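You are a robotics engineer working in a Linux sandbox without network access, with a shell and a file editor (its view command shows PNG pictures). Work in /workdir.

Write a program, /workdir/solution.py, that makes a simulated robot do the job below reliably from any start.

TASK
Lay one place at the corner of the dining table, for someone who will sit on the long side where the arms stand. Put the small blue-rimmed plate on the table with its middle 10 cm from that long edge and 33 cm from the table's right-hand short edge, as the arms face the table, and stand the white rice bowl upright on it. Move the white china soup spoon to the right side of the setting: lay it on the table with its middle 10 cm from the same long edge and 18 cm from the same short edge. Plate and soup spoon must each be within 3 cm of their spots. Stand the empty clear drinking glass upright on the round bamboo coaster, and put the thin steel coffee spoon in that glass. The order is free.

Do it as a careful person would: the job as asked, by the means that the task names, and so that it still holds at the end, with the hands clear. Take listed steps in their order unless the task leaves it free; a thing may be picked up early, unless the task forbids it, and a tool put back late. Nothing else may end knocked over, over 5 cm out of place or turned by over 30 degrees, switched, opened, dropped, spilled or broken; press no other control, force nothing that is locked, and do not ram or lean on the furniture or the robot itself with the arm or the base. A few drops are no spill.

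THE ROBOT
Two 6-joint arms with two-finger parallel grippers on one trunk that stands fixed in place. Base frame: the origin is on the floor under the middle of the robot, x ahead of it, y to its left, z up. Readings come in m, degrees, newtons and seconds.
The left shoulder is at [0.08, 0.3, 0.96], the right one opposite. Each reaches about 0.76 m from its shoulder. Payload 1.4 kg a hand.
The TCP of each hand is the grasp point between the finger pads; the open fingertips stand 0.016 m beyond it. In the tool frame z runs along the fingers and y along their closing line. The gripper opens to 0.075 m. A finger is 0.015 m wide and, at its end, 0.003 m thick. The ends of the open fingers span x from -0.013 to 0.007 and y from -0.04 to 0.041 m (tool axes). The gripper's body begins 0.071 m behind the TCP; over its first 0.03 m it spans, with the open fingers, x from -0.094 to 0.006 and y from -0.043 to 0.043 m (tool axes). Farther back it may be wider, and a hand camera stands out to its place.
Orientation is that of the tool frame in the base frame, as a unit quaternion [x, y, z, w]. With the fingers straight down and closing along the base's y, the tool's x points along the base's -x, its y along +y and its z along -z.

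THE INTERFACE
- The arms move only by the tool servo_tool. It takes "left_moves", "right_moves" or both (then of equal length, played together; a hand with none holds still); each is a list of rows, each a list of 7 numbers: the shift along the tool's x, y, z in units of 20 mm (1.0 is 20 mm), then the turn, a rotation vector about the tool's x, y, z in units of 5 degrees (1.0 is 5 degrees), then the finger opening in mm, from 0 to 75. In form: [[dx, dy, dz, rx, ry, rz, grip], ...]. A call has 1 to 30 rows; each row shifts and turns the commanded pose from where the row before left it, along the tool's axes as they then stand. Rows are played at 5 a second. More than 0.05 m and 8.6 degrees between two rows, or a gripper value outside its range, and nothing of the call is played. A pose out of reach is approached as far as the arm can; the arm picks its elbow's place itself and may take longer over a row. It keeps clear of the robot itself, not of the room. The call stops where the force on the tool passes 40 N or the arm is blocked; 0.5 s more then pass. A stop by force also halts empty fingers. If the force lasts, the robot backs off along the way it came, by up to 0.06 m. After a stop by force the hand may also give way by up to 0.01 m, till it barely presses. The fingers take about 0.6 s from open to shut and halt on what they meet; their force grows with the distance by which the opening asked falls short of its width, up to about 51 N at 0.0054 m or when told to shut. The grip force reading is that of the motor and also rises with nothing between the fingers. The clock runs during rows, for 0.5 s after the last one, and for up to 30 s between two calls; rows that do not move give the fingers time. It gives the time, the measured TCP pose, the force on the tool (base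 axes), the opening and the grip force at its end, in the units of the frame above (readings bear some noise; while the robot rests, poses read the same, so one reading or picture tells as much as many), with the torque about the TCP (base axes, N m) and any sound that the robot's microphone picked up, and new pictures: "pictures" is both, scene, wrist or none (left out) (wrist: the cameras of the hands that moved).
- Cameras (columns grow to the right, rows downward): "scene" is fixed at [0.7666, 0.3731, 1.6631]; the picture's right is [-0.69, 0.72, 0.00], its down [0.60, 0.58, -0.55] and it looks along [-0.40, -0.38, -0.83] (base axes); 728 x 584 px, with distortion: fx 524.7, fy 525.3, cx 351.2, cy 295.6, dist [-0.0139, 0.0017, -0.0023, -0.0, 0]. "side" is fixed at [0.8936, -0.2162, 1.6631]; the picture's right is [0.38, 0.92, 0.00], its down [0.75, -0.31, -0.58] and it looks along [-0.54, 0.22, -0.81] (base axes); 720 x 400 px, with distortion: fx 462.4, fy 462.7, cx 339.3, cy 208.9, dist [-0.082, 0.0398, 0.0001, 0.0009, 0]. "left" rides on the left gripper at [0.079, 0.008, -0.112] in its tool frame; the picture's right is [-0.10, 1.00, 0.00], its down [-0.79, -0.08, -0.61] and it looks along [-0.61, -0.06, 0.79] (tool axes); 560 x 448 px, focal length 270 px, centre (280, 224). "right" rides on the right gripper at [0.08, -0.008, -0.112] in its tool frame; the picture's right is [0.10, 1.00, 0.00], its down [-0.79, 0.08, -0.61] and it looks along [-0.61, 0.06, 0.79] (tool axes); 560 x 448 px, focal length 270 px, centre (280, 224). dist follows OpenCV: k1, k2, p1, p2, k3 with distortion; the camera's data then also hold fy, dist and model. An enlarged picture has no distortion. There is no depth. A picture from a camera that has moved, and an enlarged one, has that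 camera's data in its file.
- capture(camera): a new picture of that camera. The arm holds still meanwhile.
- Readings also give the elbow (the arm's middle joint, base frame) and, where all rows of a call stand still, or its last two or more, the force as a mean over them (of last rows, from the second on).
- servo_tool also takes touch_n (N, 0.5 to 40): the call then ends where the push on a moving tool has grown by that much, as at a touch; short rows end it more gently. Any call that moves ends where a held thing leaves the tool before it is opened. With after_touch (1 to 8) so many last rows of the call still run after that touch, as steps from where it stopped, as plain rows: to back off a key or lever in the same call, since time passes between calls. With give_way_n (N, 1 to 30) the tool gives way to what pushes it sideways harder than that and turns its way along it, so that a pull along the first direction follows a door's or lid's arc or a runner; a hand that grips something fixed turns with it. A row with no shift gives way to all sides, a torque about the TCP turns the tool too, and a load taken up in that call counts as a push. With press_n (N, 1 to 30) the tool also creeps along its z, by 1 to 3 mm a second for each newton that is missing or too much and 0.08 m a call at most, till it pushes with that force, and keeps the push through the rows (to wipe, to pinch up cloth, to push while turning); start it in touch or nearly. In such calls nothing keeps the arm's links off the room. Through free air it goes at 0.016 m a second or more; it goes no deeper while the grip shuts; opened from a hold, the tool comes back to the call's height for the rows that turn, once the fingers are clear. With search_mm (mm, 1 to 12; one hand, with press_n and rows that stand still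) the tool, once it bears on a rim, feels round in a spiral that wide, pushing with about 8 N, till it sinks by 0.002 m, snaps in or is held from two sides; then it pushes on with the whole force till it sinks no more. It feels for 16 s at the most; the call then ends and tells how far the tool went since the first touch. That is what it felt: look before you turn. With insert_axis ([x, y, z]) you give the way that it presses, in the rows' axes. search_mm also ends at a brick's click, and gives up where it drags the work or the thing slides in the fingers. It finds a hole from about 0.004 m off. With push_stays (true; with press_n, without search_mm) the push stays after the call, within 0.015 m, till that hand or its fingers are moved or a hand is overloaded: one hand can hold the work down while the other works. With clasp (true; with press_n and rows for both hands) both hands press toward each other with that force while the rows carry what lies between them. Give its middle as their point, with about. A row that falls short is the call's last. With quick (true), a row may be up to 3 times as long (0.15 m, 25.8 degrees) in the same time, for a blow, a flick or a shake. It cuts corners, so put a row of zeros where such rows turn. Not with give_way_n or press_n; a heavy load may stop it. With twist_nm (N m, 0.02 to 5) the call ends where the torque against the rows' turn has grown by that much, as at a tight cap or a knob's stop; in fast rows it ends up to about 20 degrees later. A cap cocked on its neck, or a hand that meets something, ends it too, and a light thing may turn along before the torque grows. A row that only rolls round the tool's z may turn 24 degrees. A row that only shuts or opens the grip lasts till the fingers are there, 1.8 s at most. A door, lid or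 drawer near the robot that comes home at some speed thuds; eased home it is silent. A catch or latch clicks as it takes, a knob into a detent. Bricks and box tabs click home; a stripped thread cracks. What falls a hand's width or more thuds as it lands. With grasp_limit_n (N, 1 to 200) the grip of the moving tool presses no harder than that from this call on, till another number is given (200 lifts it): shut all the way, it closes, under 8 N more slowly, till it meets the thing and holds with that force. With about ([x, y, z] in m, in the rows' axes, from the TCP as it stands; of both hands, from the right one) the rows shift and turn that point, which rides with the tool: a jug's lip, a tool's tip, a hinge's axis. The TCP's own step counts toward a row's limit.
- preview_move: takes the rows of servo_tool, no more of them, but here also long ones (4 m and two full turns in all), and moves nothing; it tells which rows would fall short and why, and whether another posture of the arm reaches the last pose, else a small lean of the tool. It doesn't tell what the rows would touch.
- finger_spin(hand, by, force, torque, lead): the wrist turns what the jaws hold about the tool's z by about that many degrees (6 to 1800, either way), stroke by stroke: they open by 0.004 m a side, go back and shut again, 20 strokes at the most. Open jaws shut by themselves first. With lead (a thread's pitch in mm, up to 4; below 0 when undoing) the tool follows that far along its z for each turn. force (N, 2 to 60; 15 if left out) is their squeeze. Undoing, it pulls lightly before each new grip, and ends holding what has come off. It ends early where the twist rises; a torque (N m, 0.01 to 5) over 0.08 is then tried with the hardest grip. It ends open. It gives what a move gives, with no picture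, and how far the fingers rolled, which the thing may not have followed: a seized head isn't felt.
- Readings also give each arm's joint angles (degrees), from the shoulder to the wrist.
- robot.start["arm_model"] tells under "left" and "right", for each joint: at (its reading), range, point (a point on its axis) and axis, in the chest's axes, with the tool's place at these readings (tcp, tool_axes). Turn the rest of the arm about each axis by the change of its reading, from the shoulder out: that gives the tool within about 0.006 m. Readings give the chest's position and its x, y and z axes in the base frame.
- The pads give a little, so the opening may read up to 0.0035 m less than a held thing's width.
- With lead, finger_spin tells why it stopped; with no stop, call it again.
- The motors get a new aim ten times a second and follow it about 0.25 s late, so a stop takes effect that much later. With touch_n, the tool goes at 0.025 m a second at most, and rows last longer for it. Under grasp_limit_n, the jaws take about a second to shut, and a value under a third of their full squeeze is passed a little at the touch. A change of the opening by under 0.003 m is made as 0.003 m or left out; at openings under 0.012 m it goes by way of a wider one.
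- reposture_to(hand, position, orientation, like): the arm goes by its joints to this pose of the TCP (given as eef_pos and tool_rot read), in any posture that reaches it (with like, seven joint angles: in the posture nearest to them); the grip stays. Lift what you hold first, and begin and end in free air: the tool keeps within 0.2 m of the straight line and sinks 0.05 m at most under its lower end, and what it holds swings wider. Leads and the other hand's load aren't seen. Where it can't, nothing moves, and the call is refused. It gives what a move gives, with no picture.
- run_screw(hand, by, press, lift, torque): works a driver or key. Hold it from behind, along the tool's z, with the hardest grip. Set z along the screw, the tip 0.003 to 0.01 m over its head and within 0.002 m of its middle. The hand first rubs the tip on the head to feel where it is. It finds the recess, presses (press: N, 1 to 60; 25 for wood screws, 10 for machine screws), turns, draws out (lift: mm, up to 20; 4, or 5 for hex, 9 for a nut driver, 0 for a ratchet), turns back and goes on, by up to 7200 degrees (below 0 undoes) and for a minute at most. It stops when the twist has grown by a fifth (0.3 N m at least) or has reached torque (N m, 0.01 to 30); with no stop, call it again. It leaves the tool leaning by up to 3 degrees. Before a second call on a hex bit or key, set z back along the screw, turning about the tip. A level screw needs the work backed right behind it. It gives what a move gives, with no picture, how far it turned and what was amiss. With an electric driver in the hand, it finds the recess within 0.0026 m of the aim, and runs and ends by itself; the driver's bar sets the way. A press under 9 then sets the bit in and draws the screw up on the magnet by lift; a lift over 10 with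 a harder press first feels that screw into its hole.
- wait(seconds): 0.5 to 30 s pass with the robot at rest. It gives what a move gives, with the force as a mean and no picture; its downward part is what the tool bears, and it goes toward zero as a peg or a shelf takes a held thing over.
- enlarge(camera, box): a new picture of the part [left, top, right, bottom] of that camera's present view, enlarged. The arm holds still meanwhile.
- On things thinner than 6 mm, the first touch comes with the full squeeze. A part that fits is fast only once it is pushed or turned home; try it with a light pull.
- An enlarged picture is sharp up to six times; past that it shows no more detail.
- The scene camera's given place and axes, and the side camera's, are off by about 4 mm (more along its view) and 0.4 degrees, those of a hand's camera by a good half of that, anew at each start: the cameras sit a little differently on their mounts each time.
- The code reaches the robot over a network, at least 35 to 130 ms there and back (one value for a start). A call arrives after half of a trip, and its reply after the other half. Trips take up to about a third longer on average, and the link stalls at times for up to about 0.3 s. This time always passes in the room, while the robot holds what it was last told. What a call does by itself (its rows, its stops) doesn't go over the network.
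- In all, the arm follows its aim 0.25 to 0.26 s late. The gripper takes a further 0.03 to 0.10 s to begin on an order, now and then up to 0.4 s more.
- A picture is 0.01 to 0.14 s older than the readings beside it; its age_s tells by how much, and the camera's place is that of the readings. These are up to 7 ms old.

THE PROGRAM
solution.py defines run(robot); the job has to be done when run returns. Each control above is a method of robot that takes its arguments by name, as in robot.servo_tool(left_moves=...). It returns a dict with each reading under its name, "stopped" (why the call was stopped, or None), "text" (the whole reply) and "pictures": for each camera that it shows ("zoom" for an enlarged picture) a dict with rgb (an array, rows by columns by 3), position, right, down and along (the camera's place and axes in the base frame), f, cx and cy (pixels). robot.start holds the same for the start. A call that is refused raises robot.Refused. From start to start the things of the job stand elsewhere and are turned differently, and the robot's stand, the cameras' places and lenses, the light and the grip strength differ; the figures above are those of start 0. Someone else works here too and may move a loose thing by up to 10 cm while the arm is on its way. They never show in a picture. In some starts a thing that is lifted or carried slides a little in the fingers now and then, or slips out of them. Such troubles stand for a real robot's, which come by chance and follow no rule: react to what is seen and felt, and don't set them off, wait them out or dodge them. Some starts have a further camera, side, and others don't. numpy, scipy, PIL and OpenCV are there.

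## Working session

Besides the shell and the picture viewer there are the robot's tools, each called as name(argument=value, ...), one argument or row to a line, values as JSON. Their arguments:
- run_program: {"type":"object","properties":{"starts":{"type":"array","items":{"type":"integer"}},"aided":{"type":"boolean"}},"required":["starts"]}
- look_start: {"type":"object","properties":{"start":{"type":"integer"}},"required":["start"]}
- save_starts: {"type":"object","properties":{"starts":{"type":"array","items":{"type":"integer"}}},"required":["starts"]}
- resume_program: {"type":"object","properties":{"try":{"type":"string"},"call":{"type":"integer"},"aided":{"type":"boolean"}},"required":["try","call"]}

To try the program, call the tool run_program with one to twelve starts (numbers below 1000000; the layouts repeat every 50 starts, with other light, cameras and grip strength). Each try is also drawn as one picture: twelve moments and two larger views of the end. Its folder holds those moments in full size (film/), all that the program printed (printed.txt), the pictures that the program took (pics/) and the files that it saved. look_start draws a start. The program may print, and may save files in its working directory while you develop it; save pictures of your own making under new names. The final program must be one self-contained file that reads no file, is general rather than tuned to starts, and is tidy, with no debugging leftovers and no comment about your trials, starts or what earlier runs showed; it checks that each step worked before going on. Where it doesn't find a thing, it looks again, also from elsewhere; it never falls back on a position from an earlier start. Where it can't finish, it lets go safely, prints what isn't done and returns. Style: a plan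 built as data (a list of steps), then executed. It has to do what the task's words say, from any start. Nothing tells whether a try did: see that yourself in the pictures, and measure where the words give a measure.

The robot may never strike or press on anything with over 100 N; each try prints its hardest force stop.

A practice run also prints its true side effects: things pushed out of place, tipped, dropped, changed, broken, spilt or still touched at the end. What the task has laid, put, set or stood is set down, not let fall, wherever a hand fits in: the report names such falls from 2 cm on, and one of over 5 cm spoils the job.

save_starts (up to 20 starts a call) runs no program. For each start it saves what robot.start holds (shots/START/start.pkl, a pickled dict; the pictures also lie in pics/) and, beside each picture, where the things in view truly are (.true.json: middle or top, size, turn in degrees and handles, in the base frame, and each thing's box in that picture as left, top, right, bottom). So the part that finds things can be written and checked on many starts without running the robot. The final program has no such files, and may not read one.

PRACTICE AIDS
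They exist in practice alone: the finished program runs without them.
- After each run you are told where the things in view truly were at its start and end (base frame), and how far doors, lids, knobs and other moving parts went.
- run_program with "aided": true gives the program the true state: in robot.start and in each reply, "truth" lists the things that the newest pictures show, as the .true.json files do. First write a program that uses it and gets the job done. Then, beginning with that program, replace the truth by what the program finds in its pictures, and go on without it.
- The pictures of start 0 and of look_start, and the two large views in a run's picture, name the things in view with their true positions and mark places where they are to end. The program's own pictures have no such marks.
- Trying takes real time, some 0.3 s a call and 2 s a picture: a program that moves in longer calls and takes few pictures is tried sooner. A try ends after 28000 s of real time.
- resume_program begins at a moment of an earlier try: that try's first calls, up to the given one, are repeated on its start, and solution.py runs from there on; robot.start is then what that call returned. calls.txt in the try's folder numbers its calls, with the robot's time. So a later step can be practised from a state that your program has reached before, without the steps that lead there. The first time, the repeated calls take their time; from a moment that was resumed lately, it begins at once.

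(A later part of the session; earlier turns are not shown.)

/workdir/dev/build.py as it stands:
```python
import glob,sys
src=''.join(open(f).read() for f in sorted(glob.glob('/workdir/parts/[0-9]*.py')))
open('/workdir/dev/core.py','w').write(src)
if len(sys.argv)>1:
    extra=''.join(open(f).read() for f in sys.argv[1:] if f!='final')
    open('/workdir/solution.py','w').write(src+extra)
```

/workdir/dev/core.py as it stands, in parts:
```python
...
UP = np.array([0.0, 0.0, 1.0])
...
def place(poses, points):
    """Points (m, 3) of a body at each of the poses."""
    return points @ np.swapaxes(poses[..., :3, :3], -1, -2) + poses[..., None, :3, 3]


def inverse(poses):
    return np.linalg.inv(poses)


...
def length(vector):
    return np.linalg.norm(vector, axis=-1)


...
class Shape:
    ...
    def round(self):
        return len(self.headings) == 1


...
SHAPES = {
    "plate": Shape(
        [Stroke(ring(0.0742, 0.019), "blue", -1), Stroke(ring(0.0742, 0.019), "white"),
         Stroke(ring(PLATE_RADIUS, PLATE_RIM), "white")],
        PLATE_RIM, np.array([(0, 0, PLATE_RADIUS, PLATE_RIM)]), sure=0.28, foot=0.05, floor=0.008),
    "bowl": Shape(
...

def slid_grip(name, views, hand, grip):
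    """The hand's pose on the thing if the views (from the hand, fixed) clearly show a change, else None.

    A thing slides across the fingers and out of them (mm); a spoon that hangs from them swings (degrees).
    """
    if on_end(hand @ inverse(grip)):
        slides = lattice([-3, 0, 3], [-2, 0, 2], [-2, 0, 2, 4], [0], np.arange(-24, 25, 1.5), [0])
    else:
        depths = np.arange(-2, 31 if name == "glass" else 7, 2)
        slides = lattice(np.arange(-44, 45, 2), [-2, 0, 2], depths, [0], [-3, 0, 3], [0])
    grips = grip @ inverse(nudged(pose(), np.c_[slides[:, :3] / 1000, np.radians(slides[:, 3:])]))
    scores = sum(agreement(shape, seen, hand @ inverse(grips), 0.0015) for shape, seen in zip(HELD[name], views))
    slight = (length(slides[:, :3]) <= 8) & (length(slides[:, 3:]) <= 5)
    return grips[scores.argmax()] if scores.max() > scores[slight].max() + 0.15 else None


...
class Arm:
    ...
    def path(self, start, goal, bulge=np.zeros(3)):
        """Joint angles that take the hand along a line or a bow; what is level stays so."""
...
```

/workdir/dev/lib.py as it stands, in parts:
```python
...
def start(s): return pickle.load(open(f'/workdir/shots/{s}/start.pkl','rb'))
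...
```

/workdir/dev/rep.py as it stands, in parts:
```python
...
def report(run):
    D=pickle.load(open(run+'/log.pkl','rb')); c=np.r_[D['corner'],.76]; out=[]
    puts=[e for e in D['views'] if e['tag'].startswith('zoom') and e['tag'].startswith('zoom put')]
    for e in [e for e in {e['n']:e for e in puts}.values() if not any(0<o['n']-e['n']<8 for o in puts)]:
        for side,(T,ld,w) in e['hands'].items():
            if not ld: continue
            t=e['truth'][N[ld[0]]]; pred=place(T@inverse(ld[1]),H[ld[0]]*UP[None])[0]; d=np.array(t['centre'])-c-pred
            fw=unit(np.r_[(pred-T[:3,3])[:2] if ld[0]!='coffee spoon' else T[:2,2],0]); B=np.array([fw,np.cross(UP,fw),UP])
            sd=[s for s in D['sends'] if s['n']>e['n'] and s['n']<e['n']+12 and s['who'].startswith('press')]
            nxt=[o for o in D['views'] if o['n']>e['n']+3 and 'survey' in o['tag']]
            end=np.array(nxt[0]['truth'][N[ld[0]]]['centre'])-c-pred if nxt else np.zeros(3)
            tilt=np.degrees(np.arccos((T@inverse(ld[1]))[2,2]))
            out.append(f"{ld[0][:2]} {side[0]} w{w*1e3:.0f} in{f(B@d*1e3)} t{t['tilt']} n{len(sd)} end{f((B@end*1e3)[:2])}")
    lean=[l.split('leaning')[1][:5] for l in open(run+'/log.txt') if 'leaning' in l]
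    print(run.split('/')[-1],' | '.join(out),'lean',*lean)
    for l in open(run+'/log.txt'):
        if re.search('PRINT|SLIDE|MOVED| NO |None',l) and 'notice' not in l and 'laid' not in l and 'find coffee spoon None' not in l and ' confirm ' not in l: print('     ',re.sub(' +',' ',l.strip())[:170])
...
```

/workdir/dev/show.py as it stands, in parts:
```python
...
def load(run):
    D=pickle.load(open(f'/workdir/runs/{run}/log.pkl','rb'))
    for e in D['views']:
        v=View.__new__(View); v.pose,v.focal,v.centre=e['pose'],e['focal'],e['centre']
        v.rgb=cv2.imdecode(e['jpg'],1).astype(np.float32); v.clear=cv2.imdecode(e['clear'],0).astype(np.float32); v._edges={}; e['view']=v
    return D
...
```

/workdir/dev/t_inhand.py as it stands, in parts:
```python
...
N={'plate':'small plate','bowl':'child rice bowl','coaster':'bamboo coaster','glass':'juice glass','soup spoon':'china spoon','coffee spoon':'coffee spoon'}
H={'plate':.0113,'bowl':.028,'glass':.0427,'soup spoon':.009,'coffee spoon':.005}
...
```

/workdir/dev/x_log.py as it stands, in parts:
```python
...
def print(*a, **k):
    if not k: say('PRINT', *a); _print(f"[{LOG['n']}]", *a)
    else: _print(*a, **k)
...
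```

```bash
cd /workdir; rm -rf runs/034_start3007/log.pkl; python dev/rep.py 034_start2 034_start4 034_start300[0-68-9] 034_start3010 | sed 's/ n[0-9]//g; s/   */ /g' | cut -c1-250
```

```text
034_start2021 gl l w67 in(2 -1 -1) t0 end(3 1) | co r w6 in(-1 -1 0) t77 end(12 -6) | so r w11 in(-1 1 2) t0 end(0 -1) | pl l w3 in(-3 2 2) t2 end(-3 2) | bo r w6 in(1 2 2) t3 end(2 0) lean 0.35
034_start4036 gl l w69 in(1 0 -1) t0 end(-2 1) | co l w6 in(-1 2 2) t77 end(12 3) | so l w11 in(1 1 -1) t6 end(1 -3) | pl r w3 in(2 -1 2) t3 end(3 -1) | bo r w6 in(-1 -6 1) t3 end(1 -1) lean 0.32
034_start3000 gl r w68 in(0 -1 1) t1 end(-1 -3) | co r w6 in(0 1 -0) t78 end(12 5) | so r w11 in(2 1 3) t2 end(1 1) | pl l w2 in(-4 2 2) t4 end(-2 2) | bo r w3 in(-0 -5 -0) t3 end(2 -2) lean 0.38
 [184 234.1] find soup spoon None true@184 [103. 182. 9.] yaw 18.0 tilt 0 foot 0
034_start3002 gl l w64 in(3 -0 -2) t4 end(1 -0) | co r w6 in(0 1 0) t77 end(13 -7) | so r w11 in(2 1 0) t1 end(2 1) | pl l w3 in(1 3 1) t4 end(4 3) | bo r w7 in(2 1 1) t6 end(4 -1) lean 0.32
034_start3003 gl l w69 in(-2 0 -1) t0 end(-2 -1) | co l w6 in(1 2 1) t78 end(12 -4) | so r w12 in(2 2 1) t1 end(2 1) | pl l w3 in(-1 2 2) t3 end(-3 -2) | bo r w6 in(-3 6 0) t3 end(2 4) lean 0.50
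034_start3004 gl r w68 in(-2 2 -1) t0 end(-4 2) | co r w6 in(-1 -0 -0) t77 end(12 -5) | so r w11 in(2 0 4) t0 end(-2 -1) | pl l w3 in(-1 4 -1) t2 end(0 1) | bo r w4 in(-0 -6 0) t2 end(0 -5) lean 0.36
 [149 197.1] SLIDE plate [-5. 1.4 -1.3] -> [-1.9 1. 0. ] best 1.15
034_start3005 gl r w67 in(-0 -0 -1) t1 end(-2 -1) | co r w6 in(-1 1 1) t91 end(14 -12) | so r w11 in(-1 1 2) t0 end(-3 -1) | pl l w3 in(-2 3 -3) t4 end(-3 1) | bo r w3 in(-1 -3 2) t4 end(-0 -3) lean 0.47
 [ 93 134.7] MOVED coffee spoon since 92 [-2. 4. -5.] yaw 160.0 166.0 tilt 56
034_start3006 gl l w68 in(-0 1 -2) t0 end(2 -0) | co l w6 in(-1 2 0) t78 end(12 -1) | so r w11 in(-4 0 1) t1 end(-3 -1) | pl l w4 in(-3 3 4) t3 end(-3 6) | bo r w3 in(-1 3 0) t3 end(1 2) lean 0.27
 [185 230.7] find soup spoon None true@185 [ 97. 180. 9.] yaw -1.0 tilt 0 foot 0
034_start3008 gl l w67 in(-3 -0 -1) t1 end(-1 2) | co r w6 in(-1 2 -1) t77 end(11 1) | so r w11 in(-1 1 0) t0 end(0 -0) | pl l w3 in(3 -0 1) t4 end(0 -1) | bo r w7 in(2 1 -1) t5 end(6 -0) lean 0.34
 [ 39 50.5] find soup spoon None true@39 [ 80. 382. 9.] yaw 90.0 tilt 0 foot 0
 [ 96 137.2] MOVED china spoon since 95 [-40. -42. 0.] yaw 90.0 90.0 tilt 0
 [ 99 137.2] PRINT the soup spoon is no longer in its place
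 [200 255.8] find soup spoon None true@200 [ 99. 180. 9.] yaw 0.0 tilt 0 foot 0
034_start3009 gl l w68 in(-2 -3 -2) t1 end(0 -2) | co r w6 in(-1 2 -1) t83 end(19 5) | so r w12 in(1 2 2) t0 end(-0 -1) | pl r w2 in(1 -1 3) t3 end(1 1) | bo r w2 in(-1 3 1) t5 end(3 -1) lean 0.26
034_start3010 gl l w66 in(1 -2 1) t0 end(-3 -2) | co r w6 in(-3 -0 -1) t0 end(-3 -0) | co r w6 in(-1 2 0) t78 end(12 -6) | so r w10 in(-2 1 -3) t0 end(2 1) | pl l w2 in(9 12 -4) t3 end(7 8) | bo r w7 in(0 2 0) t3 end(1 2) lean 0.30
 [ 73 108.8] PRINT stopped in row 8 (right hand): the held thing left the tool; the commanded pose is now the measured one
 [210 305.6] MOVED small plate since 209 [-14. 61. 0.] yaw -90.0 -91.0 tilt 0
 [213 305.6] PRINT the plate is no longer in its place
 [245 353.5] TRUESLIDE plate put<run<run [-12. -0.3 9.7] w 2.5 true@245 [151. 483. 34.] yaw -101.0 tilt 2 foot 19
 [289 408.2] find soup spoon None true@289 [103. 182. 9.] yaw 18.0 tilt 0 foot 0
 [293 410.6] find soup spoon None true@293 [103. 182. 9.] yaw 18.0 tilt 0 foot 0
```

```bash
cd /workdir && grep -n "firm plate\|SLIDE plate\|sank\|grip" runs/034_start3010/log.txt | sed -n '/plate/,$p' | head -14 | cut -c1-200; ls dev; sed -n 1,60p dev/t_inhand.py | head -50
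```

```text
340:[244 350.2]    firm plate [-3.3  0.  -1.2] -> [-3.3 -0.4 -1.8] best 1.01
345:[245 353.5] TRUESLIDE plate put<run<run [-12.   -0.3   9.7] w 2.5 true@245 [151. 483.  34.] yaw -101.0 tilt 2 foot 19
348:[248 353.5]    firm plate [-12.   -0.3   9.7] -> [-12.   -0.4   9.5] best 0.57
355:[252 356.6]    firm plate [-12.   -0.2   9. ] -> [-11.8  -0.3   8.9] best 0.59
363:[255 361.9]    sank -0.1
364:[257 364.8] l grip 0.015 w 14.5 N 0.0 at [ 36.4 362.8  21. ]
385:[275 392.8] r grip 0.024 w 24.4 N 0.1 at [-111.9 -122.3  257.3]
394:[284 404.6] r grip 0 w 7.4 N 49.4 at [178.6 156.1  42. ]
435:[307 422.0]    sank 0.3
436:[309 424.6] r grip 0.024 w 24.4 N 0.1 at [ 78.8 298.3  49.5]
a_beam.py
a_cal.py
a_cal2.py
a_fric.py
a_fric2.py
build.py
cal.pkl
core.py
ed.py
fingeredge.py
fitplate.py
fitspoon.py
gridfit0.py
ik0.py
kin.py
lg.sh
lib.py
mkresume.py
mosaic.py
rect.py
reg0.py
rep.py
show.py
sol_009.py
t_corner.py
t_find.py
t_ik.py
t_inhand.py
t_init.py
t_lean.py
t_look.py
t_mount.py
t_moves.py
t_plan.py
t_stress.py
tab.py
x_drop.py
x_gather.py
x_log.py
x_noside.py
x_prev.py
x_resume.py
x_run1.py
"""collects in-hand views: python dev/t_inhand.py RUNS -> /tmp/inhand_<thing>.pkl"""
import sys,glob,time,copy; sys.path.insert(0,'/workdir/dev')
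from show import *
np.set_printoptions(precision=2,suppress=True,linewidth=200)
N={'plate':'small plate','bowl':'child rice bowl','coaster':'bamboo coaster','glass':'juice glass','soup spoon':'china spoon','coffee spoon':'coffee spoon'}
H={'plate':.0113,'bowl':.028,'glass':.0427,'soup spoon':.009,'coffee spoon':.005}
def cases(pats):
    for pat in pats:
        for run in sorted(glob.glob(f'/workdir/runs/{pat}*')):
            run=run.split('/')[-1]; D=load(run); c=np.r_[D['corner'],.76]; V=D['views']
            for i,e in enumerate(V):
                if not(e['tag'].startswith('look') and any(k in e['tag'] for k in('put','check_hold','follow_slide'))): continue
                zs=[z for z in V[i+1:i+3] if z['tag'].startswith('zoom') and z['n']<=e['n']+2]
                for side,(T,ld,w) in e['hands'].items():
                    if ld and zs: yield run,e['n'],ld[0],T,ld[1],[e['view']]+[z['view'] for z in zs],np.array(zs[-1]['truth'][N[ld[0]]]['centre'])-c
def stored(name):
    for run,n,name,T,g,views,true in pickle.load(open(f'/tmp/inhand_{name[:2]}.pkl','rb')):
        for v in views: v.rgb=cv2.imdecode(v.rgb,1).astype(np.float32); v.clear=cv2.imdecode(v.clear,0).astype(np.float32); v._edges={}
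        yield run,n,name,T,g,views,true
        for v in views: v.rgb=v.clear=v._edges=None
if __name__=='__main__':
    keep={}
    for run,n,name,T,g,views,true in cases(sys.argv[1:]):
        for v in views: v.rgb=cv2.imencode('.png',v.rgb.astype(np.uint8))[1]; v.clear=cv2.imencode('.png',v.clear.astype(np.uint8))[1]
        keep.setdefault(name,[]).append((run,n,name,T,g,views,true))
    for name,k in keep.items(): pickle.dump(k,open(f'/tmp/inhand_{name[:2]}.pkl','wb')); print(name,len(k))
```

```bash
cd /workdir && cat > /tmp/t4.py <<'EOF'
import sys,glob; sys.path.insert(0,'/workdir/dev')
from t_inhand import *
import core,inspect
src=inspect.getsource(core.slid_grip).replace('31 if name == "glass" else 7','31 if name == "glass" else 19 if SHAPES[name].round else 7').replace('def slid_grip','def slid2')
exec(src,core.__dict__)
cnt=Counter()
for pat in sys.argv[1:]:
  for run in sorted(glob.glob(f'/workdir/runs/{pat}*/log.pkl')):
    run=run.split('/')[-2]; D=load(run); c=np.r_[D['corner'],.76]; V=D['views']
    for i,e in enumerate(V):
        if not e['tag'].startswith('look follow'): continue
        zs=[z for z in V[max(0,i-2):i] if z['tag'].startswith('zoom put')]
        for side,(T,ld,w) in e['hands'].items():
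            if not ld or ld[0] not in('plate','bowl') or not zs: continue
            true=np.array(e['truth'][N[ld[0]]]['centre'])-c
            err=lambda g:(place(T@inverse(g),H[ld[0]]*UP[None])[0]-true)*1e3
            r=[f(ld[0],([e['view']],[z['view'] for z in zs]),T,ld[1]) for f in (core.slid_grip,core.slid2)]
            cnt[ld[0]]+=1
            if any(g is not None for g in r) or length(err(ld[1]))>9: print(run,e['n'],ld[0],err(ld[1]).round(),*[None if g is None else err(g).round() for g in r])
print(cnt)
EOF
python /tmp/t4.py 034 028 025
```

```text
034_start3004 148 plate [ 1. -6.  1.] [-0. -1.  2.] [-0. -1.  2.]
034_start3010 248 plate [-11. -10.   4.] None [ 1. -2.  1.]
034_start3010 252 plate [-13.  -6.   4.] None [ 1. -1.  1.]
028_start2021 176 plate [   2. -197.   -1.] None None
028_start2021 180 plate [   0. -198.   -2.] None None
028_start2021 184 plate [  -1. -198.   -1.] None None
Counter({'bowl': 80, 'plate': 53})
```

```bash
cd /workdir && sed -i 's/31 if name == "glass" else 7/31 if SHAPES[name].round else 7/' parts/3_things.py && python dev/build.py && python /tmp/t4.py 034 021; for f in runs/0{08,09,10,15,19,20,21,34}*/log.txt; do grep -H -m2 -A0 "PRINT.*\(left the tool\|slipped\)" $f | cut -c1-150; done
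```

```text
034_start3004 148 plate [ 1. -6.  1.] [-0. -1.  2.] [-0. -1.  2.]
034_start3010 248 plate [-11. -10.   4.] [ 1. -2.  1.] [ 1. -2.  1.]
034_start3010 252 plate [-13.  -6.   4.] [ 1. -1.  1.] [ 1. -1.  1.]
Counter({'bowl': 55, 'plate': 35})
runs/009_start7/log.txt:[ 98 150.8] PRINT the left arm stopped: stopped in row 4 (left hand): the held thing left the tool; the commanded pose is now 
runs/010_start19/log.txt:[ 90 138.2] PRINT the right arm stopped: stopped in row 8 (right hand): the held thing left the tool; the commanded pose is n
runs/019_start7/log.txt:[115 140.7] PRINT stopped in row 7 (left hand): the held thing left the tool; the commanded pose is now the measured one
runs/020_start39/log.txt:[105 151.6] PRINT stopped in row 8 (right hand): the held thing left the tool; the commanded pose is now the measured one
runs/021_start12001/log.txt:[ 75  90.2] PRINT stopped in row 7 (right hand): the held thing left the tool; the commanded pose is now the measured one
runs/021_start4009/log.txt:[ 64  84.2] PRINT stopped in row 8 (right hand): the held thing left the tool; the commanded pose is now the measured one
runs/034_start3010/log.txt:[ 73 108.8] PRINT stopped in row 8 (right hand): the held thing left the tool; the commanded pose is now the measured one
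```

```bash
cd /workdir && cat dev/x_noside.py; python dev/build.py dev/x_log.py dev/x_noside.py; python - <<'EOF'
import os,sys,collections; sys.path.insert(0,'/workdir/dev')
import lib
print(collections.Counter((k,p.get('model'),p['rgb'].shape if k in('left','right') else 0) for s in os.listdir('/workdir/shots') for k,p in lib.start(s)['pictures'].items()))
EOF
rm -f runs/0{08,09,10}_*/log.pkl
```

```text
_run2 = run
def run(robot):
    robot.start['pictures'].pop('side', None); _run2(robot)
Counter({('scene', 'radial', 0): 143, ('right', None, (448, 560, 3)): 143, ('left', None, (448, 560, 3)): 143, ('side', 'radial', 0): 143})
```

run_program(
  starts=[3007,3011,3012,3013,3014,3015,3016,3017,3018,3019,21,4026],
  aided=true,
)

```text
start 3007: the program ran to its end; ended at 319 s after 223 calls; force stops 0; side effects: none; picture: runs/035_start3007/film.png
truly, at the start (base frame, m): small plate middle [0.552, 0.279, 0.771], turned -180.0 degrees; child rice bowl middle [0.595, -0.097, 0.788], turned 88.0 degrees; china spoon middle [0.408, 0.271, 0.769], turned 90.0 degrees; juice glass middle [0.423, -0.227, 0.803], turned -150.0 degrees; bamboo coaster middle [0.6, 0.08, 0.763], turned 0.0 degrees; coffee spoon middle [0.42, 0.001, 0.765], turned -173.0 degrees; filled dough ball middle [0.715, 0.27, 0.78], turned 0.0 degrees; mangosteen middle [0.71, -0.19, 0.782], turned 0.0 degrees; tea cup middle [0.685, 0.13, 0.783], turned 0.0 degrees; stone mortar middle [0.75, 0.43, 0.796], turned 0.0 degrees; tea cup middle [0.685, 0.06, 0.783], turned 80.0 degrees; guava middle [0.71, -0.08, 0.793], turned 0.0 degrees; tea cup middle [0.753, 0.13, 0.783], turned 40.0 degrees; tea cup middle [0.753, 0.06, 0.783], turned 120.0 degrees
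truly, at the end (base frame, m): small plate middle [0.46, 0.05, 0.771], turned 147.0 degrees; child rice bowl middle [0.462, 0.056, 0.796], turned 77.0 degrees; china spoon middle [0.464, -0.103, 0.769], turned -17.0 degrees; juice glass middle [0.594, 0.081, 0.809], turned -120.0 degrees; bamboo coaster middle [0.6, 0.08, 0.763], turned 0.0 degrees; coffee spoon middle [0.608, 0.093, 0.834], turned -146.0 degrees
truly, parts that move: scale needle turns from 0 (shut) to 360 (open) degrees: 0.2 at the start, 0.2 to 0.2 on the way, 0.2 at the end; scale pan slides from -2 (shut) to 22 (open) mm: 0 at the start, 0 to 0 on the way, 0 at the end
[48] the coffee spoon is no longer in its place
[76] stopped in row 7 (right hand): the held thing left the tool; the commanded pose is now the measured one
[223] The place is laid.

start 3011: the program ran to its end; ended at 319 s after 222 calls; force stops 0; side effects: none; picture: runs/035_start3011/film.png
truly, at the start (base frame, m): small plate middle [0.62, 0.22, 0.771], turned 0.0 degrees; dining table top [0.545, 0.67, 0.76], turned 0.0 degrees; child rice bowl middle [0.64, -0.225, 0.788], turned 160.0 degrees; china spoon middle [0.446, 0.192, 0.769], turned 90.0 degrees; juice glass middle [0.449, -0.289, 0.803], turned -55.0 degrees; bamboo coaster middle [0.65, 0.03, 0.763], turned 0.0 degrees; coffee spoon middle [0.472, -0.116, 0.765], turned -60.0 degrees; mangosteen middle [0.76, -0.24, 0.782], turned 0.0 degrees; filled dough ball middle [0.765, 0.22, 0.78], turned 0.0 degrees; guava middle [0.76, -0.13, 0.793], turned 0.0 degrees; tea cup middle [0.735, 0.08, 0.783], turned 0.0 degrees; stone mortar middle [0.8, 0.38, 0.796], turned 0.0 degrees
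truly, at the end (base frame, m): small plate middle [0.515, 0.003, 0.771], turned -14.0 degrees; dining table top [0.545, 0.67, 0.76], turned 0.0 degrees; child rice bowl middle [0.516, 0.007, 0.796], turned -169.0 degrees; china spoon middle [0.51, -0.149, 0.769], turned 1.0 degrees; juice glass middle [0.648, 0.031, 0.809], turned -24.0 degrees; bamboo coaster middle [0.65, 0.03, 0.763], turned 0.0 degrees; coffee spoon middle [0.665, 0.034, 0.835], turned -159.0 degrees
truly, parts that move: scale needle turns from 0 (shut) to 360 (open) degrees: 0.2 at the start, 0.2 to 0.2 on the way, 0.2 at the end; scale pan slides from -2 (shut) to 22 (open) mm: 0 at the start, 0 to 0 on the way, 0 at the end
[89] the soup spoon is no longer in its place
[117] stopped in row 10 (left hand): the held thing left the tool; the commanded pose is now the measured one
[222] The place is laid.

start 3012: the program ran to its end; ended at 273 s after 193 calls; force stops 0; side effects: none; picture: runs/035_start3012/film.png
truly, at the start (base frame, m): small plate middle [0.57, 0.27, 0.771], turned 0.0 degrees; dining table top [0.495, 0.72, 0.76], turned 0.0 degrees; child rice bowl middle [0.565, -0.135, 0.788], turned 1.0 degrees; china spoon middle [0.497, 0.097, 0.769], turned 90.0 degrees; juice glass middle [0.423, -0.159, 0.803], turned 171.0 degrees; bamboo coaster middle [0.6, 0.08, 0.763], turned 0.0 degrees; coffee spoon middle [0.401, 0.013, 0.765], turned -127.0 degrees; filled dough ball middle [0.715, 0.27, 0.78], turned 0.0 degrees; mangosteen middle [0.71, -0.19, 0.782], turned 0.0 degrees; tea cup middle [0.685, 0.13, 0.783], turned 0.0 degrees; stone mortar middle [0.75, 0.43, 0.796], turned 0.0 degrees; tea cup middle [0.685, 0.06, 0.783], turned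 80.0 degrees; guava middle [0.71, -0.08, 0.793], turned 0.0 degrees; tea cup middle [0.753, 0.13, 0.783], turned 40.0 degrees; tea cup middle [0.753, 0.06, 0.783], turned 120.0 degrees
truly, at the end (base frame, m): small plate middle [0.465, 0.044, 0.771], turned -33.0 degrees; dining table top [0.495, 0.72, 0.76], turned 0.0 degrees; child rice bowl middle [0.469, 0.053, 0.796], turned 28.0 degrees; china spoon middle [0.462, -0.098, 0.769], turned 18.0 degrees; juice glass middle [0.594, 0.081, 0.809], turned -159.0 degrees; bamboo coaster middle [0.6, 0.08, 0.763], turned 0.0 degrees; coffee spoon middle [0.608, 0.07, 0.835], turned 147.0 degrees
truly, parts that move: scale needle turns from 0 (shut) to 360 (open) degrees: 0.2 at the start, 0.2 to 0.2 on the way, 0.2 at the end; scale pan slides from -2 (shut) to 22 (open) mm: 0 at the start, 0 to 0 on the way, 0 at the end
[193] The place is laid.

start 3013: the program ran to its end; ended at 314 s after 222 calls; force stops 0; side effects: none; picture: runs/035_start3013/film.png
truly, at the start (base frame, m): small plate middle [0.57, 0.17, 0.771], turned 0.0 degrees; dining table top [0.495, 0.62, 0.76], turned 0.0 degrees; child rice bowl middle [0.582, -0.287, 0.788], turned -33.0 degrees; china spoon middle [0.42, 0.156, 0.769], turned 90.0 degrees; juice glass middle [0.433, -0.3, 0.803], turned -130.0 degrees; bamboo coaster middle [0.6, -0.02, 0.763], turned 0.0 degrees; coffee spoon middle [0.503, -0.117, 0.765], turned -5.0 degrees; mangosteen middle [0.71, -0.29, 0.782], turned 0.0 degrees; guava middle [0.71, -0.18, 0.793], turned 0.0 degrees; filled dough ball middle [0.715, 0.17, 0.78], turned 0.0 degrees; stone mortar middle [0.75, 0.33, 0.796], turned 0.0 degrees; tea cup middle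 [0.685, -0.04, 0.783], turned 80.0 degrees; tea cup middle [0.685, 0.03, 0.783], turned 0.0 degrees; table gas stove knob middle [0.735, 0.548, 0.808], turned to 0.0 degrees (shut 0.0, open 150.0); gas lock lever middle [0.766, 0.534, 0.853], turned to 90.0 degrees (shut 0.0, open 90.0)
truly, at the end (base frame, m): small plate middle [0.458, -0.048, 0.771], turned -25.0 degrees; dining table top [0.495, 0.62, 0.76], turned 0.0 degrees; child rice bowl middle [0.464, -0.052, 0.796], turned -10.0 degrees; china spoon middle [0.459, -0.2, 0.769], turned 0.0 degrees; juice glass middle [0.596, -0.022, 0.809], turned -95.0 degrees; bamboo coaster middle [0.6, -0.02, 0.763], turned 0.0 degrees; coffee spoon middle [0.611, -0.012, 0.834], turned -155.0 degrees
truly, parts that move: table gas stove knob turns from 0 (shut) to 150 (open) degrees: 0 at the start, 0 to 0 on the way, 0 at the end; gas lock lever turns from 0 (shut) to 90 (open) degrees: 90 at the start, 90 to 90 on the way, 90 at the end; scale needle turns from 0 (shut) to 360 (open) degrees: 0.2 at the start, 0.2 to 0.2 on the way, 0.2 at the end; scale pan slides from -2 (shut) to 22 (open) mm: 0 at the start, 0 to 0 on the way, 0 at the end
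[123] stopped in row 9 (right hand): the held thing left the tool; the commanded pose is now the measured one
[222] The place is laid.

start 3014: the program ran to its end; ended at 291 s after 201 calls; force stops 0; side effects: none; picture: runs/035_start3014/film.png
truly, at the start (base frame, m): small plate middle [0.57, 0.17, 0.771], turned 0.0 degrees; dining table top [0.495, 0.62, 0.76], turned 0.0 degrees; child rice bowl middle [0.591, -0.232, 0.788], turned -85.0 degrees; china spoon middle [0.378, 0.134, 0.769], turned 90.0 degrees; juice glass middle [0.47, -0.328, 0.803], turned -21.0 degrees; bamboo coaster middle [0.6, -0.02, 0.763], turned 0.0 degrees; coffee spoon middle [0.426, -0.094, 0.765], turned 43.0 degrees; mangosteen middle [0.71, -0.29, 0.782], turned 0.0 degrees; guava middle [0.71, -0.18, 0.793], turned 0.0 degrees; filled dough ball middle [0.715, 0.17, 0.78], turned 0.0 degrees; stone mortar middle [0.75, 0.33, 0.796], turned 0.0 degrees; tea cup middle [0.685, -0.04, 0.783], turned 80.0 degrees; tea cup middle [0.685, 0.03, 0.783], turned 0.0 degrees; table gas stove knob middle [0.735, 0.548, 0.808], turned to 0.0 degrees (shut 0.0, open 150.0); gas lock lever middle [0.766, 0.534, 0.853], turned to 90.0 degrees (shut 0.0, open 90.0)
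truly, at the end (base frame, m): small plate middle [0.461, -0.05, 0.771], turned -30.0 degrees; dining table top [0.495, 0.62, 0.76], turned 0.0 degrees; child rice bowl middle [0.461, -0.046, 0.796], turned -50.0 degrees; china spoon middle [0.459, -0.198, 0.769], turned 0.0 degrees; juice glass middle [0.599, -0.02, 0.809], turned 15.0 degrees; bamboo coaster middle [0.6, -0.02, 0.763], turned 0.0 degrees; coffee spoon middle [0.615, -0.016, 0.835], turned -160.0 degrees
truly, parts that move: table gas stove knob turns from 0 (shut) to 150 (open) degrees: 0 at the start, 0 to 0 on the way, 0 at the end; gas lock lever turns from 0 (shut) to 90 (open) degrees: 90 at the start, 90 to 90 on the way, 90 at the end; scale needle turns from 0 (shut) to 360 (open) degrees: 0.2 at the start, 0.2 to 0.2 on the way, 0.2 at the end; scale pan slides from -2 (shut) to 22 (open) mm: 0 at the start, 0 to 0 on the way, 0 at the end
[201] The place is laid.

start 3015: the program ran to its end; ended at 236 s after 174 calls; force stops 0; side effects: none; picture: runs/035_start3015/film.png
truly, at the start (base frame, m): small plate middle [0.62, 0.17, 0.771], turned 0.0 degrees; dining table top [0.545, 0.62, 0.76], turned 0.0 degrees; child rice bowl middle [0.635, -0.22, 0.788], turned -91.0 degrees; china spoon middle [0.46, 0.135, 0.769], turned 90.0 degrees; juice glass middle [0.449, -0.297, 0.803], turned -28.0 degrees; bamboo coaster middle [0.65, -0.02, 0.763], turned 0.0 degrees; coffee spoon middle [0.502, -0.081, 0.765], turned -163.0 degrees; mangosteen middle [0.76, -0.29, 0.782], turned 0.0 degrees; guava middle [0.76, -0.18, 0.793], turned 0.0 degrees; filled dough ball middle [0.765, 0.17, 0.78], turned 0.0 degrees; stone mortar middle [0.8, 0.33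, 0.796], turned 0.0 degrees; tea cup middle [0.735, -0.04, 0.783], turned 80.0 degrees; tea cup middle [0.735, 0.03, 0.783], turned 0.0 degrees
truly, at the end (base frame, m): small plate middle [0.514, -0.051, 0.771], turned -24.0 degrees; dining table top [0.545, 0.62, 0.76], turned 0.0 degrees; child rice bowl middle [0.517, -0.051, 0.796], turned -92.0 degrees; china spoon middle [0.512, -0.198, 0.769], turned 0.0 degrees; juice glass middle [0.648, -0.023, 0.809], turned -4.0 degrees; bamboo coaster middle [0.65, -0.02, 0.763], turned 0.0 degrees; coffee spoon middle [0.662, -0.017, 0.834], turned -161.0 degrees
truly, parts that move: scale needle turns from 0 (shut) to 360 (open) degrees: 0.2 at the start, 0.2 to 0.2 on the way, 0.2 at the end; scale pan slides from -2 (shut) to 22 (open) mm: 0 at the start, 0 to 0 on the way, 0 at the end
[174] The place is laid.

start 3016: the program ran to its end; ended at 247 s after 167 calls; force stops 0; side effects: none; picture: runs/035_start3016/film.png
truly, at the start (base frame, m): small plate middle [0.52, 0.206, 0.771], turned -1.0 degrees; dining table top [0.445, 0.67, 0.76], turned 0.0 degrees; child rice bowl middle [0.526, -0.2, 0.788], turned -75.0 degrees; china spoon middle [0.375, 0.101, 0.769], turned 90.0 degrees; juice glass middle [0.361, -0.254, 0.803], turned 130.0 degrees; bamboo coaster middle [0.55, 0.03, 0.763], turned 0.0 degrees; coffee spoon middle [0.398, -0.115, 0.765], turned 108.0 degrees; mangosteen middle [0.66, -0.24, 0.782], turned 0.0 degrees; filled dough ball middle [0.665, 0.22, 0.78], turned 0.0 degrees; guava middle [0.66, -0.13, 0.793], turned 0.0 degrees; stone mortar middle [0.7, 0.38, 0.796], turned 0.0 degrees; tea cup middle [0.635, 0.08, 0.783], turned 0.0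 degrees; tea cup middle [0.635, 0.01, 0.783], turned 80.0 degrees; tea cup middle [0.703, 0.08, 0.783], turned 40.0 degrees; scale needle middle [0.791, -0.15, 0.872], turned to 0.2 degrees (shut 0.0, open 360.0); table gas stove knob middle [0.685, 0.598, 0.808], turned to 0.0 degrees (shut 0.0, open 150.0)
truly, at the end (base frame, m): small plate middle [0.409, 0.001, 0.771], turned -39.0 degrees; dining table top [0.445, 0.67, 0.76], turned 0.0 degrees; child rice bowl middle [0.41, 0.002, 0.796], turned -38.0 degrees; china spoon middle [0.41, -0.15, 0.769], turned 0.0 degrees; juice glass middle [0.546, 0.032, 0.809], turned 166.0 degrees; bamboo coaster middle [0.55, 0.03, 0.763], turned 0.0 degrees; coffee spoon middle [0.564, 0.032, 0.834], turned -177.0 degrees
truly, parts that move: scale needle turns from 0 (shut) to 360 (open) degrees: 0.2 at the start, 0.2 to 0.2 on the way, 0.2 at the end; table gas stove knob turns from 0 (shut) to 150 (open) degrees: 0 at the start, 0 to 0 on the way, 0 at the end; scale pan slides from -2 (shut) to 22 (open) mm: 0 at the start, 0 to 0 on the way, 0 at the end
[167] The place is laid.

start 3017: the program ran to its end; ended at 347 s after 231 calls; force stops 0; side effects: none; picture: runs/035_start3017/film.png
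truly, at the start (base frame, m): small plate middle [0.62, 0.22, 0.771], turned 0.0 degrees; dining table top [0.545, 0.67, 0.76], turned 0.0 degrees; child rice bowl middle [0.632, -0.15, 0.788], turned 0.0 degrees; china spoon middle [0.448, 0.174, 0.769], turned 90.0 degrees; juice glass middle [0.553, -0.268, 0.803], turned 100.0 degrees; bamboo coaster middle [0.65, 0.03, 0.763], turned 0.0 degrees; coffee spoon middle [0.454, -0.068, 0.765], turned -119.0 degrees; mangosteen middle [0.76, -0.24, 0.782], turned 0.0 degrees; filled dough ball middle [0.765, 0.22, 0.78], turned 0.0 degrees; guava middle [0.76, -0.13, 0.793], turned 0.0 degrees; tea cup middle [0.735, 0.08, 0.783], turned 0.0 degrees; stone mortar middle [0.8, 0.38, 0.796], turned 0.0 degrees
truly, at the end (base frame, m): small plate middle [0.512, 0.001, 0.771], turned -22.0 degrees; dining table top [0.545, 0.67, 0.76], turned 0.0 degrees; child rice bowl middle [0.513, 0.004, 0.796], turned 15.0 degrees; china spoon middle [0.508, -0.148, 0.769], turned 18.0 degrees; juice glass middle [0.644, 0.029, 0.809], turned 122.0 degrees; bamboo coaster middle [0.65, 0.03, 0.763], turned 0.0 degrees; coffee spoon middle [0.657, 0.04, 0.834], turned -148.0 degrees
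truly, parts that move: scale needle turns from 0 (shut) to 360 (open) degrees: 0.2 at the start, 0.2 to 0.2 on the way, 0.2 at the end; scale pan slides from -2 (shut) to 22 (open) mm: 0 at the start, 0 to 0 on the way, 0 at the end
[56] stopped in row 8 (right hand): the held thing left the tool; the commanded pose is now the measured one
[122] stopped in row 8 (right hand): the held thing left the tool; the commanded pose is now the measured one
[231] The place is laid.

start 3018: the program ran to its end; ended at 285 s after 190 calls; force stops 0; side effects: none; picture: runs/035_start3018/film.png
truly, at the start (base frame, m): small plate middle [0.573, 0.196, 0.771], turned -92.0 degrees; dining table top [0.495, 0.62, 0.76], turned 0.0 degrees; child rice bowl middle [0.594, -0.237, 0.788], turned -98.0 degrees; china spoon middle [0.407, 0.134, 0.769], turned 90.0 degrees; juice glass middle [0.427, -0.255, 0.803], turned 8.0 degrees; bamboo coaster middle [0.6, -0.02, 0.763], turned 0.0 degrees; coffee spoon middle [0.435, -0.133, 0.765], turned 43.0 degrees; mangosteen middle [0.71, -0.29, 0.782], turned 0.0 degrees; guava middle [0.71, -0.18, 0.793], turned 0.0 degrees; filled dough ball middle [0.715, 0.17, 0.78], turned 0.0 degrees; stone mortar middle [0.75, 0.33, 0.796], turned 0.0 degrees; tea cup middle [0.685, -0.04, 0.783], turned 80.0 degrees; tea cup middle [0.685, 0.03, 0.783], turned 0.0 degrees; table gas stove knob middle [0.735, 0.548, 0.808], turned to 0.0 degrees (shut 0.0, open 150.0); gas lock lever middle [0.766, 0.534, 0.853], turned to 90.0 degrees (shut 0.0, open 90.0)
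truly, at the end (base frame, m): small plate middle [0.462, -0.05, 0.771], turned -129.0 degrees; dining table top [0.495, 0.62, 0.76], turned 0.0 degrees; child rice bowl middle [0.464, -0.049, 0.796], turned -72.0 degrees; china spoon middle [0.46, -0.2, 0.769], turned -1.0 degrees; juice glass middle [0.597, -0.019, 0.809], turned 32.0 degrees; bamboo coaster middle [0.6, -0.02, 0.763], turned 0.0 degrees; coffee spoon middle [0.612, -0.012, 0.834], turned -151.0 degrees
truly, parts that move: table gas stove knob turns from 0 (shut) to 150 (open) degrees: 0 at the start, 0 to 0 on the way, 0 at the end; gas lock lever turns from 0 (shut) to 90 (open) degrees: 90 at the start, 90 to 90 on the way, 90 at the end; scale needle turns from 0 (shut) to 360 (open) degrees: 0.2 at the start, 0.2 to 0.2 on the way, 0.2 at the end; scale pan slides from -2 (shut) to 22 (open) mm: 0 at the start, 0 to 0 on the way, 0 at the end
[190] The place is laid.

start 3019: the program ran to its end; ended at 241 s after 166 calls; force stops 0; side effects: none; picture: runs/035_start3019/film.png
truly, at the start (base frame, m): small plate middle [0.599, 0.217, 0.771], turned -89.0 degrees; child rice bowl middle [0.538, -0.216, 0.788], turned 66.0 degrees; china spoon middle [0.448, 0.131, 0.769], turned 90.0 degrees; juice glass middle [0.396, -0.208, 0.803], turned -115.0 degrees; bamboo coaster middle [0.6, 0.03, 0.763], turned 0.0 degrees; coffee spoon middle [0.423, -0.088, 0.765], turned 169.0 degrees; mangosteen middle [0.71, -0.24, 0.782], turned 0.0 degrees; filled dough ball middle [0.715, 0.22, 0.78], turned 0.0 degrees; guava middle [0.71, -0.13, 0.793], turned 0.0 degrees; stone mortar middle [0.75, 0.38, 0.796], turned 0.0 degrees; tea cup middle [0.685, 0.08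, 0.783], turned 0.0 degrees; tea cup middle [0.685, 0.01, 0.783], turned 80.0 degrees; tea cup middle [0.753, 0.08, 0.783], turned 40.0 degrees
truly, at the end (base frame, m): small plate middle [0.46, 0.001, 0.771], turned -125.0 degrees; child rice bowl middle [0.462, 0.0, 0.796], turned 86.0 degrees; china spoon middle [0.459, -0.149, 0.769], turned 6.0 degrees; juice glass middle [0.599, 0.029, 0.809], turned -84.0 degrees; bamboo coaster middle [0.6, 0.03, 0.763], turned 0.0 degrees; coffee spoon middle [0.613, 0.04, 0.834], turned -152.0 degrees
truly, parts that move: scale needle turns from 0 (shut) to 360 (open) degrees: 0.2 at the start, 0.2 to 0.2 on the way, 0.2 at the end; scale pan slides from -2 (shut) to 22 (open) mm: 0 at the start, 0 to 0 on the way, 0 at the end
[166] The place is laid.

start 21: the program ran to its end; ended at 269 s after 184 calls; force stops 0; side effects: none; picture: runs/035_start21/film.png
truly, at the start (base frame, m): small plate middle [0.52, 0.27, 0.771], turned 0.0 degrees; dining table top [0.445, 0.72, 0.76], turned 0.0 degrees; child rice bowl middle [0.548, -0.132, 0.788], turned -10.0 degrees; china spoon middle [0.378, 0.138, 0.769], turned 90.0 degrees; juice glass middle [0.356, -0.178, 0.803], turned 30.0 degrees; bamboo coaster middle [0.55, 0.08, 0.763], turned 0.0 degrees; coffee spoon middle [0.4, -0.038, 0.765], turned -85.0 degrees; filled dough ball middle [0.665, 0.27, 0.78], turned 0.0 degrees; mangosteen middle [0.66, -0.19, 0.782], turned 0.0 degrees; tea cup middle [0.635, 0.13, 0.783], turned 0.0 degrees; stone mortar middle [0.7, 0.43, 0.796], turned 0.0 degrees; guava middle [0.66, -0.08, 0.793], turned 0.0 degrees; tea cup middle [0.635, 0.06, 0.783], turned 80.0 degrees; tea cup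 middle [0.703, 0.13, 0.783], turned 40.0 degrees; tea cup middle [0.703, 0.06, 0.783], turned 120.0 degrees; scale needle middle [0.791, -0.1, 0.872], turned to 0.2 degrees (shut 0.0, open 360.0)
truly, at the end (base frame, m): small plate middle [0.41, 0.052, 0.771], turned -48.0 degrees; dining table top [0.445, 0.72, 0.76], turned 0.0 degrees; child rice bowl middle [0.412, 0.056, 0.796], turned 17.0 degrees; china spoon middle [0.41, -0.099, 0.769], turned 0.0 degrees; juice glass middle [0.548, 0.081, 0.809], turned 66.0 degrees; bamboo coaster middle [0.55, 0.08, 0.763], turned 0.0 degrees; coffee spoon middle [0.565, 0.087, 0.835], turned -149.0 degrees; filled dough ball middle [0.665, 0.27, 0.78], turned 0.0 degrees
truly, parts that move: scale needle turns from 0 (shut) to 360 (open) degrees: 0.2 at the start, 0.2 to 0.2 on the way, 0.2 at the end; scale pan slides from -2 (shut) to 22 (open) mm: 0 at the start, 0 to 0 on the way, 0 at the end
[45] the coffee spoon is no longer in its place
[184] The place is laid.

start 4026: the program ran to its end; ended at 232 s after 164 calls; force stops 0; side effects: none; picture: runs/035_start4026/film.png
truly, at the start (base frame, m): small plate middle [0.52, 0.17, 0.771], turned 0.0 degrees; dining table top [0.445, 0.62, 0.76], turned 0.0 degrees; child rice bowl middle [0.551, -0.206, 0.788], turned -3.0 degrees; china spoon middle [0.391, 0.172, 0.769], turned 90.0 degrees; juice glass middle [0.404, -0.193, 0.803], turned -120.0 degrees; bamboo coaster middle [0.55, -0.02, 0.763], turned 0.0 degrees; coffee spoon middle [0.441, -0.05, 0.765], turned 115.0 degrees; mangosteen middle [0.66, -0.29, 0.782], turned 0.0 degrees; guava middle [0.66, -0.18, 0.793], turned 0.0 degrees; filled dough ball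 middle [0.665, 0.17, 0.78], turned 0.0 degrees; stone mortar middle [0.7, 0.33, 0.796], turned 0.0 degrees; tea cup middle [0.635, -0.04, 0.783], turned 80.0 degrees; tea cup middle [0.635, 0.03, 0.783], turned 0.0 degrees; table gas stove knob middle [0.685, 0.548, 0.808], turned to 0.0 degrees (shut 0.0, open 150.0); gas lock lever middle [0.716, 0.534, 0.853], turned to 90.0 degrees (shut 0.0, open 90.0); tea cup middle [0.703, -0.04, 0.783], turned 120.0 degrees
truly, at the end (base frame, m): small plate middle [0.411, -0.051, 0.771], turned -37.0 degrees; dining table top [0.445, 0.62, 0.76], turned 0.0 degrees; child rice bowl middle [0.412, -0.047, 0.796], turned 15.0 degrees; china spoon middle [0.411, -0.198, 0.769], turned 0.0 degrees; juice glass middle [0.545, -0.023, 0.809], turned -102.0 degrees; bamboo coaster middle [0.55, -0.02, 0.763], turned 0.0 degrees; coffee spoon middle [0.562, -0.016, 0.835], turned -163.0 degrees; mangosteen middle [0.66, -0.29, 0.782], turned 0.0 degrees
truly, parts that move: table gas stove knob turns from 0 (shut) to 150 (open) degrees: 0 at the start, 0 to 0 on the way, 0 at the end; gas lock lever turns from 0 (shut) to 90 (open) degrees: 90 at the start, 90 to 90 on the way, 90 at the end; scale needle turns from 0 (shut) to 360 (open) degrees: 0.2 at the start, 0.2 to 0.2 on the way, 0.2 at the end; scale pan slides from -2 (shut) to 22 (open) mm: 0 at the start, 0 to 0 on the way, 0 at the end
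[164] The place is laid.
```

```bash
cd /workdir; python dev/rep.py 035 | sed 's/ n[0-9]//g; s/   */ /g; s/: the held thing.*//' | grep -v "find soup spoon None" | cut -c1-290
```

```text
035_start21 gl l w67 in(3 -0 1) t0 end(4 1) | co r w6 in(-2 1 -2) t77 end(13 -5) | so r w10 in(-1 0 -1) t1 end(3 0) | pl l w2 in(-3 1 3) t2 end(-3 0) | bo r w7 in(2 2 -0) t3 end(3 -0) lean 0.34
 [ 43 69.7] MOVED coffee spoon since 42 [ 45. -12. 0.] yaw -85.0 -85.0 tilt 0
 [ 44 69.7] MOVED coffee spoon since 43 [ 9. -2. 0.] yaw -85.0 -85.0 tilt 0
 [ 45 69.7] PRINT the coffee spoon is no longer in its place
 [ 46 72.0] MOVED coffee spoon since 45 [ 4. -1. 0.] yaw -85.0 -85.0 tilt 0
035_start3007 gl l w69 in(-3 -1 -1) t0 end(-4 1) | co r w6 in(-0 1 1) t0 end(-5 37) | co r w6 in(-0 2 0) t78 end(13 0) | so l w11 in(0 1 -1) t3 end(5 -2) | pl l w3 in(-3 2 2) t5 end(-2 -1) | bo r w4 in(1 1 -1) t5 end(2 5) lean 0.41
 [ 46 73.1] MOVED coffee spoon since 45 [ 30. -77. 0.] yaw -173.0 -178.0 tilt 0
 [ 47 73.1] MOVED coffee spoon since 46 [ 7. -17. 0.] yaw -178.0 -178.0 tilt 0
 [ 48 73.1] PRINT the coffee spoon is no longer in its place
 [ 76 116.4] PRINT stopped in row 7 (right hand)
035_start3011 gl r w68 in(2 -1 1) t1 end(2 2) | co r w6 in(-2 -2 0) t78 end(12 -8) | so l w11 in(2 -0 0) t0 end(-79 2) | so r w11 in(-1 0 -0) t0 end(-1 2) | pl r w3 in(1 0 1) t5 end(4 1) | bo r w5 in(-2 1 -0) t5 end(3 3) lean 0.28
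 [ 87 135.9] MOVED china spoon since 86 [50. 67. 0.] yaw 90.0 74.0 tilt 0
 [ 89 135.9] PRINT the soup spoon is no longer in its place
 [117 179.9] PRINT stopped in row 10 (left hand)
035_start3012 gl l w68 in(-2 -0 -2) t1 end(-5 2) | co l w6 in(-0 2 -0) t77 end(13 -4) | so r w10 in(-0 1 -2) t1 end(1 -1) | pl l w2 in(3 -4 -8) t2 end(4 -3) | bo r w6 in(3 2 -3) t5 end(8 7) lean 0.40
 [136 202.4] TRUESLIDE plate put<run<run [-9.1 0. 10.8] w 2.4 true@136 [118. 466. 36.] yaw -12.0 tilt 2 foot 21
 [139 204.2] TRUESLIDE plate go<follow_slide<follow_slide [-1.3 1.8 -0.3] w 2.4 true@139 [106. 464. 41.] yaw -12.0 tilt 2 foot 25
 [139 204.2] SLIDE plate [-9.1 0. 10.8] -> [-1.3 1.8 -0.3] best 0.53
 [140 206.6] TRUESLIDE plate put<run<run [3.5 5.7 6.7] w 2.2 true@140 [103. 324. 33.] yaw -33.0 tilt 2 foot 19
035_start3013 gl r w69 in(-2 -1 -1) t1 end(-2 -1) | co r w6 in(1 -1 1) t0 end(0 -2) | co r w6 in(-1 -1 0) t77 end(12 2) | so r w11 in(0 1 -1) t1 end(-67 -5) | so r w11 in(0 1 -2) t0 end(-1 1) | pl l w4 in(-5 -1 6) t5 end(-7 -2) | bo r w4 in(2 -5 -2) t3 end(5 -6) lean 0.41
 [123 184.4] PRINT stopped in row 9 (right hand)
035_start3014 gl r w69 in(-1 0 -2) t1 end(-0 -5) | co r w6 in(-2 1 0) t0 end(-3 5) | co r w6 in(-1 -1 -1) t77 end(13 -6) | so r w11 in(2 1 4) t0 end(3 1) | pl l w3 in(-2 1 2) t3 end(-0 3) | bo r w4 in(-1 4 0) t2 end(3 3) lean 0.32
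035_start3015 gl r w68 in(-1 -1 1) t1 end(-3 -3) | co r w6 in(0 2 0) t77 end(10 2) | so r w11 in(2 1 -2) t0 end(3 1) | pl l w3 in(1 1 0) t3 end(-1 3) | bo r w3 in(-1 -2 -1) t4 end(2 -0) lean 0.46
035_start3016 gl l w68 in(-1 1 -2) t1 end(-0 1) | co r w6 in(-1 1 -2) t78 end(10 -5) | so r w11 in(0 2 1) t0 end(0 2) | pl l w2 in(-2 0 3) t4 end(-4 -1) | bo r w4 in(-1 3 -0) t3 end(1 0) lean 0.42
035_start3017 gl r w68 in(-4 2 1) t2 end(-5 1) | co r w6 in(-1 -2 -1) t77 end(13 6) | so r w11 in(1 2 3) t0 end(-1 1) | pl l w3 in(-3 3 1) t3 end(-4 1) | bo r w8 in(1 3 -0) t2 end(2 2) lean 0.40
 [ 56 86.1] PRINT stopped in row 8 (right hand)
 [122 191.9] PRINT stopped in row 8 (right hand)
035_start3018 gl l w69 in(-1 1 -1) t0 end(-0 3) | co r w6 in(0 0 0) t1 end(-1 -3) | co r w6 in(-1 -1 -2) t77 end(10 -2) | so r w11 in(1 0 3) t1 end(3 -1) | pl l w3 in(-2 1 2) t3 end(-0 2) | bo r w7 in(-1 2 1) t3 end(1 -0) lean 0.50
035_start3019 gl l w68 in(0 1 -1) t0 end(1 -0) | co r w6 in(-2 2 -2) t77 end(13 1) | so r w10 in(-1 2 -0) t1 end(-2 1) | pl l w4 in(-3 1 4) t5 end(-4 -0) | bo r w7 in(0 -2 1) t3 end(0 -2) lean 0.41
035_start4026 gl l w68 in(-1 -2 -3) t0 end(2 -4) | co r w6 in(0 2 -0) t78 end(11 -3) | so r w11 in(3 2 1) t0 end(2 1) | pl l w4 in(-0 1 3) t3 end(-0 1) | bo r w7 in(2 3 0) t3 end(2 1) lean 0.44
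```

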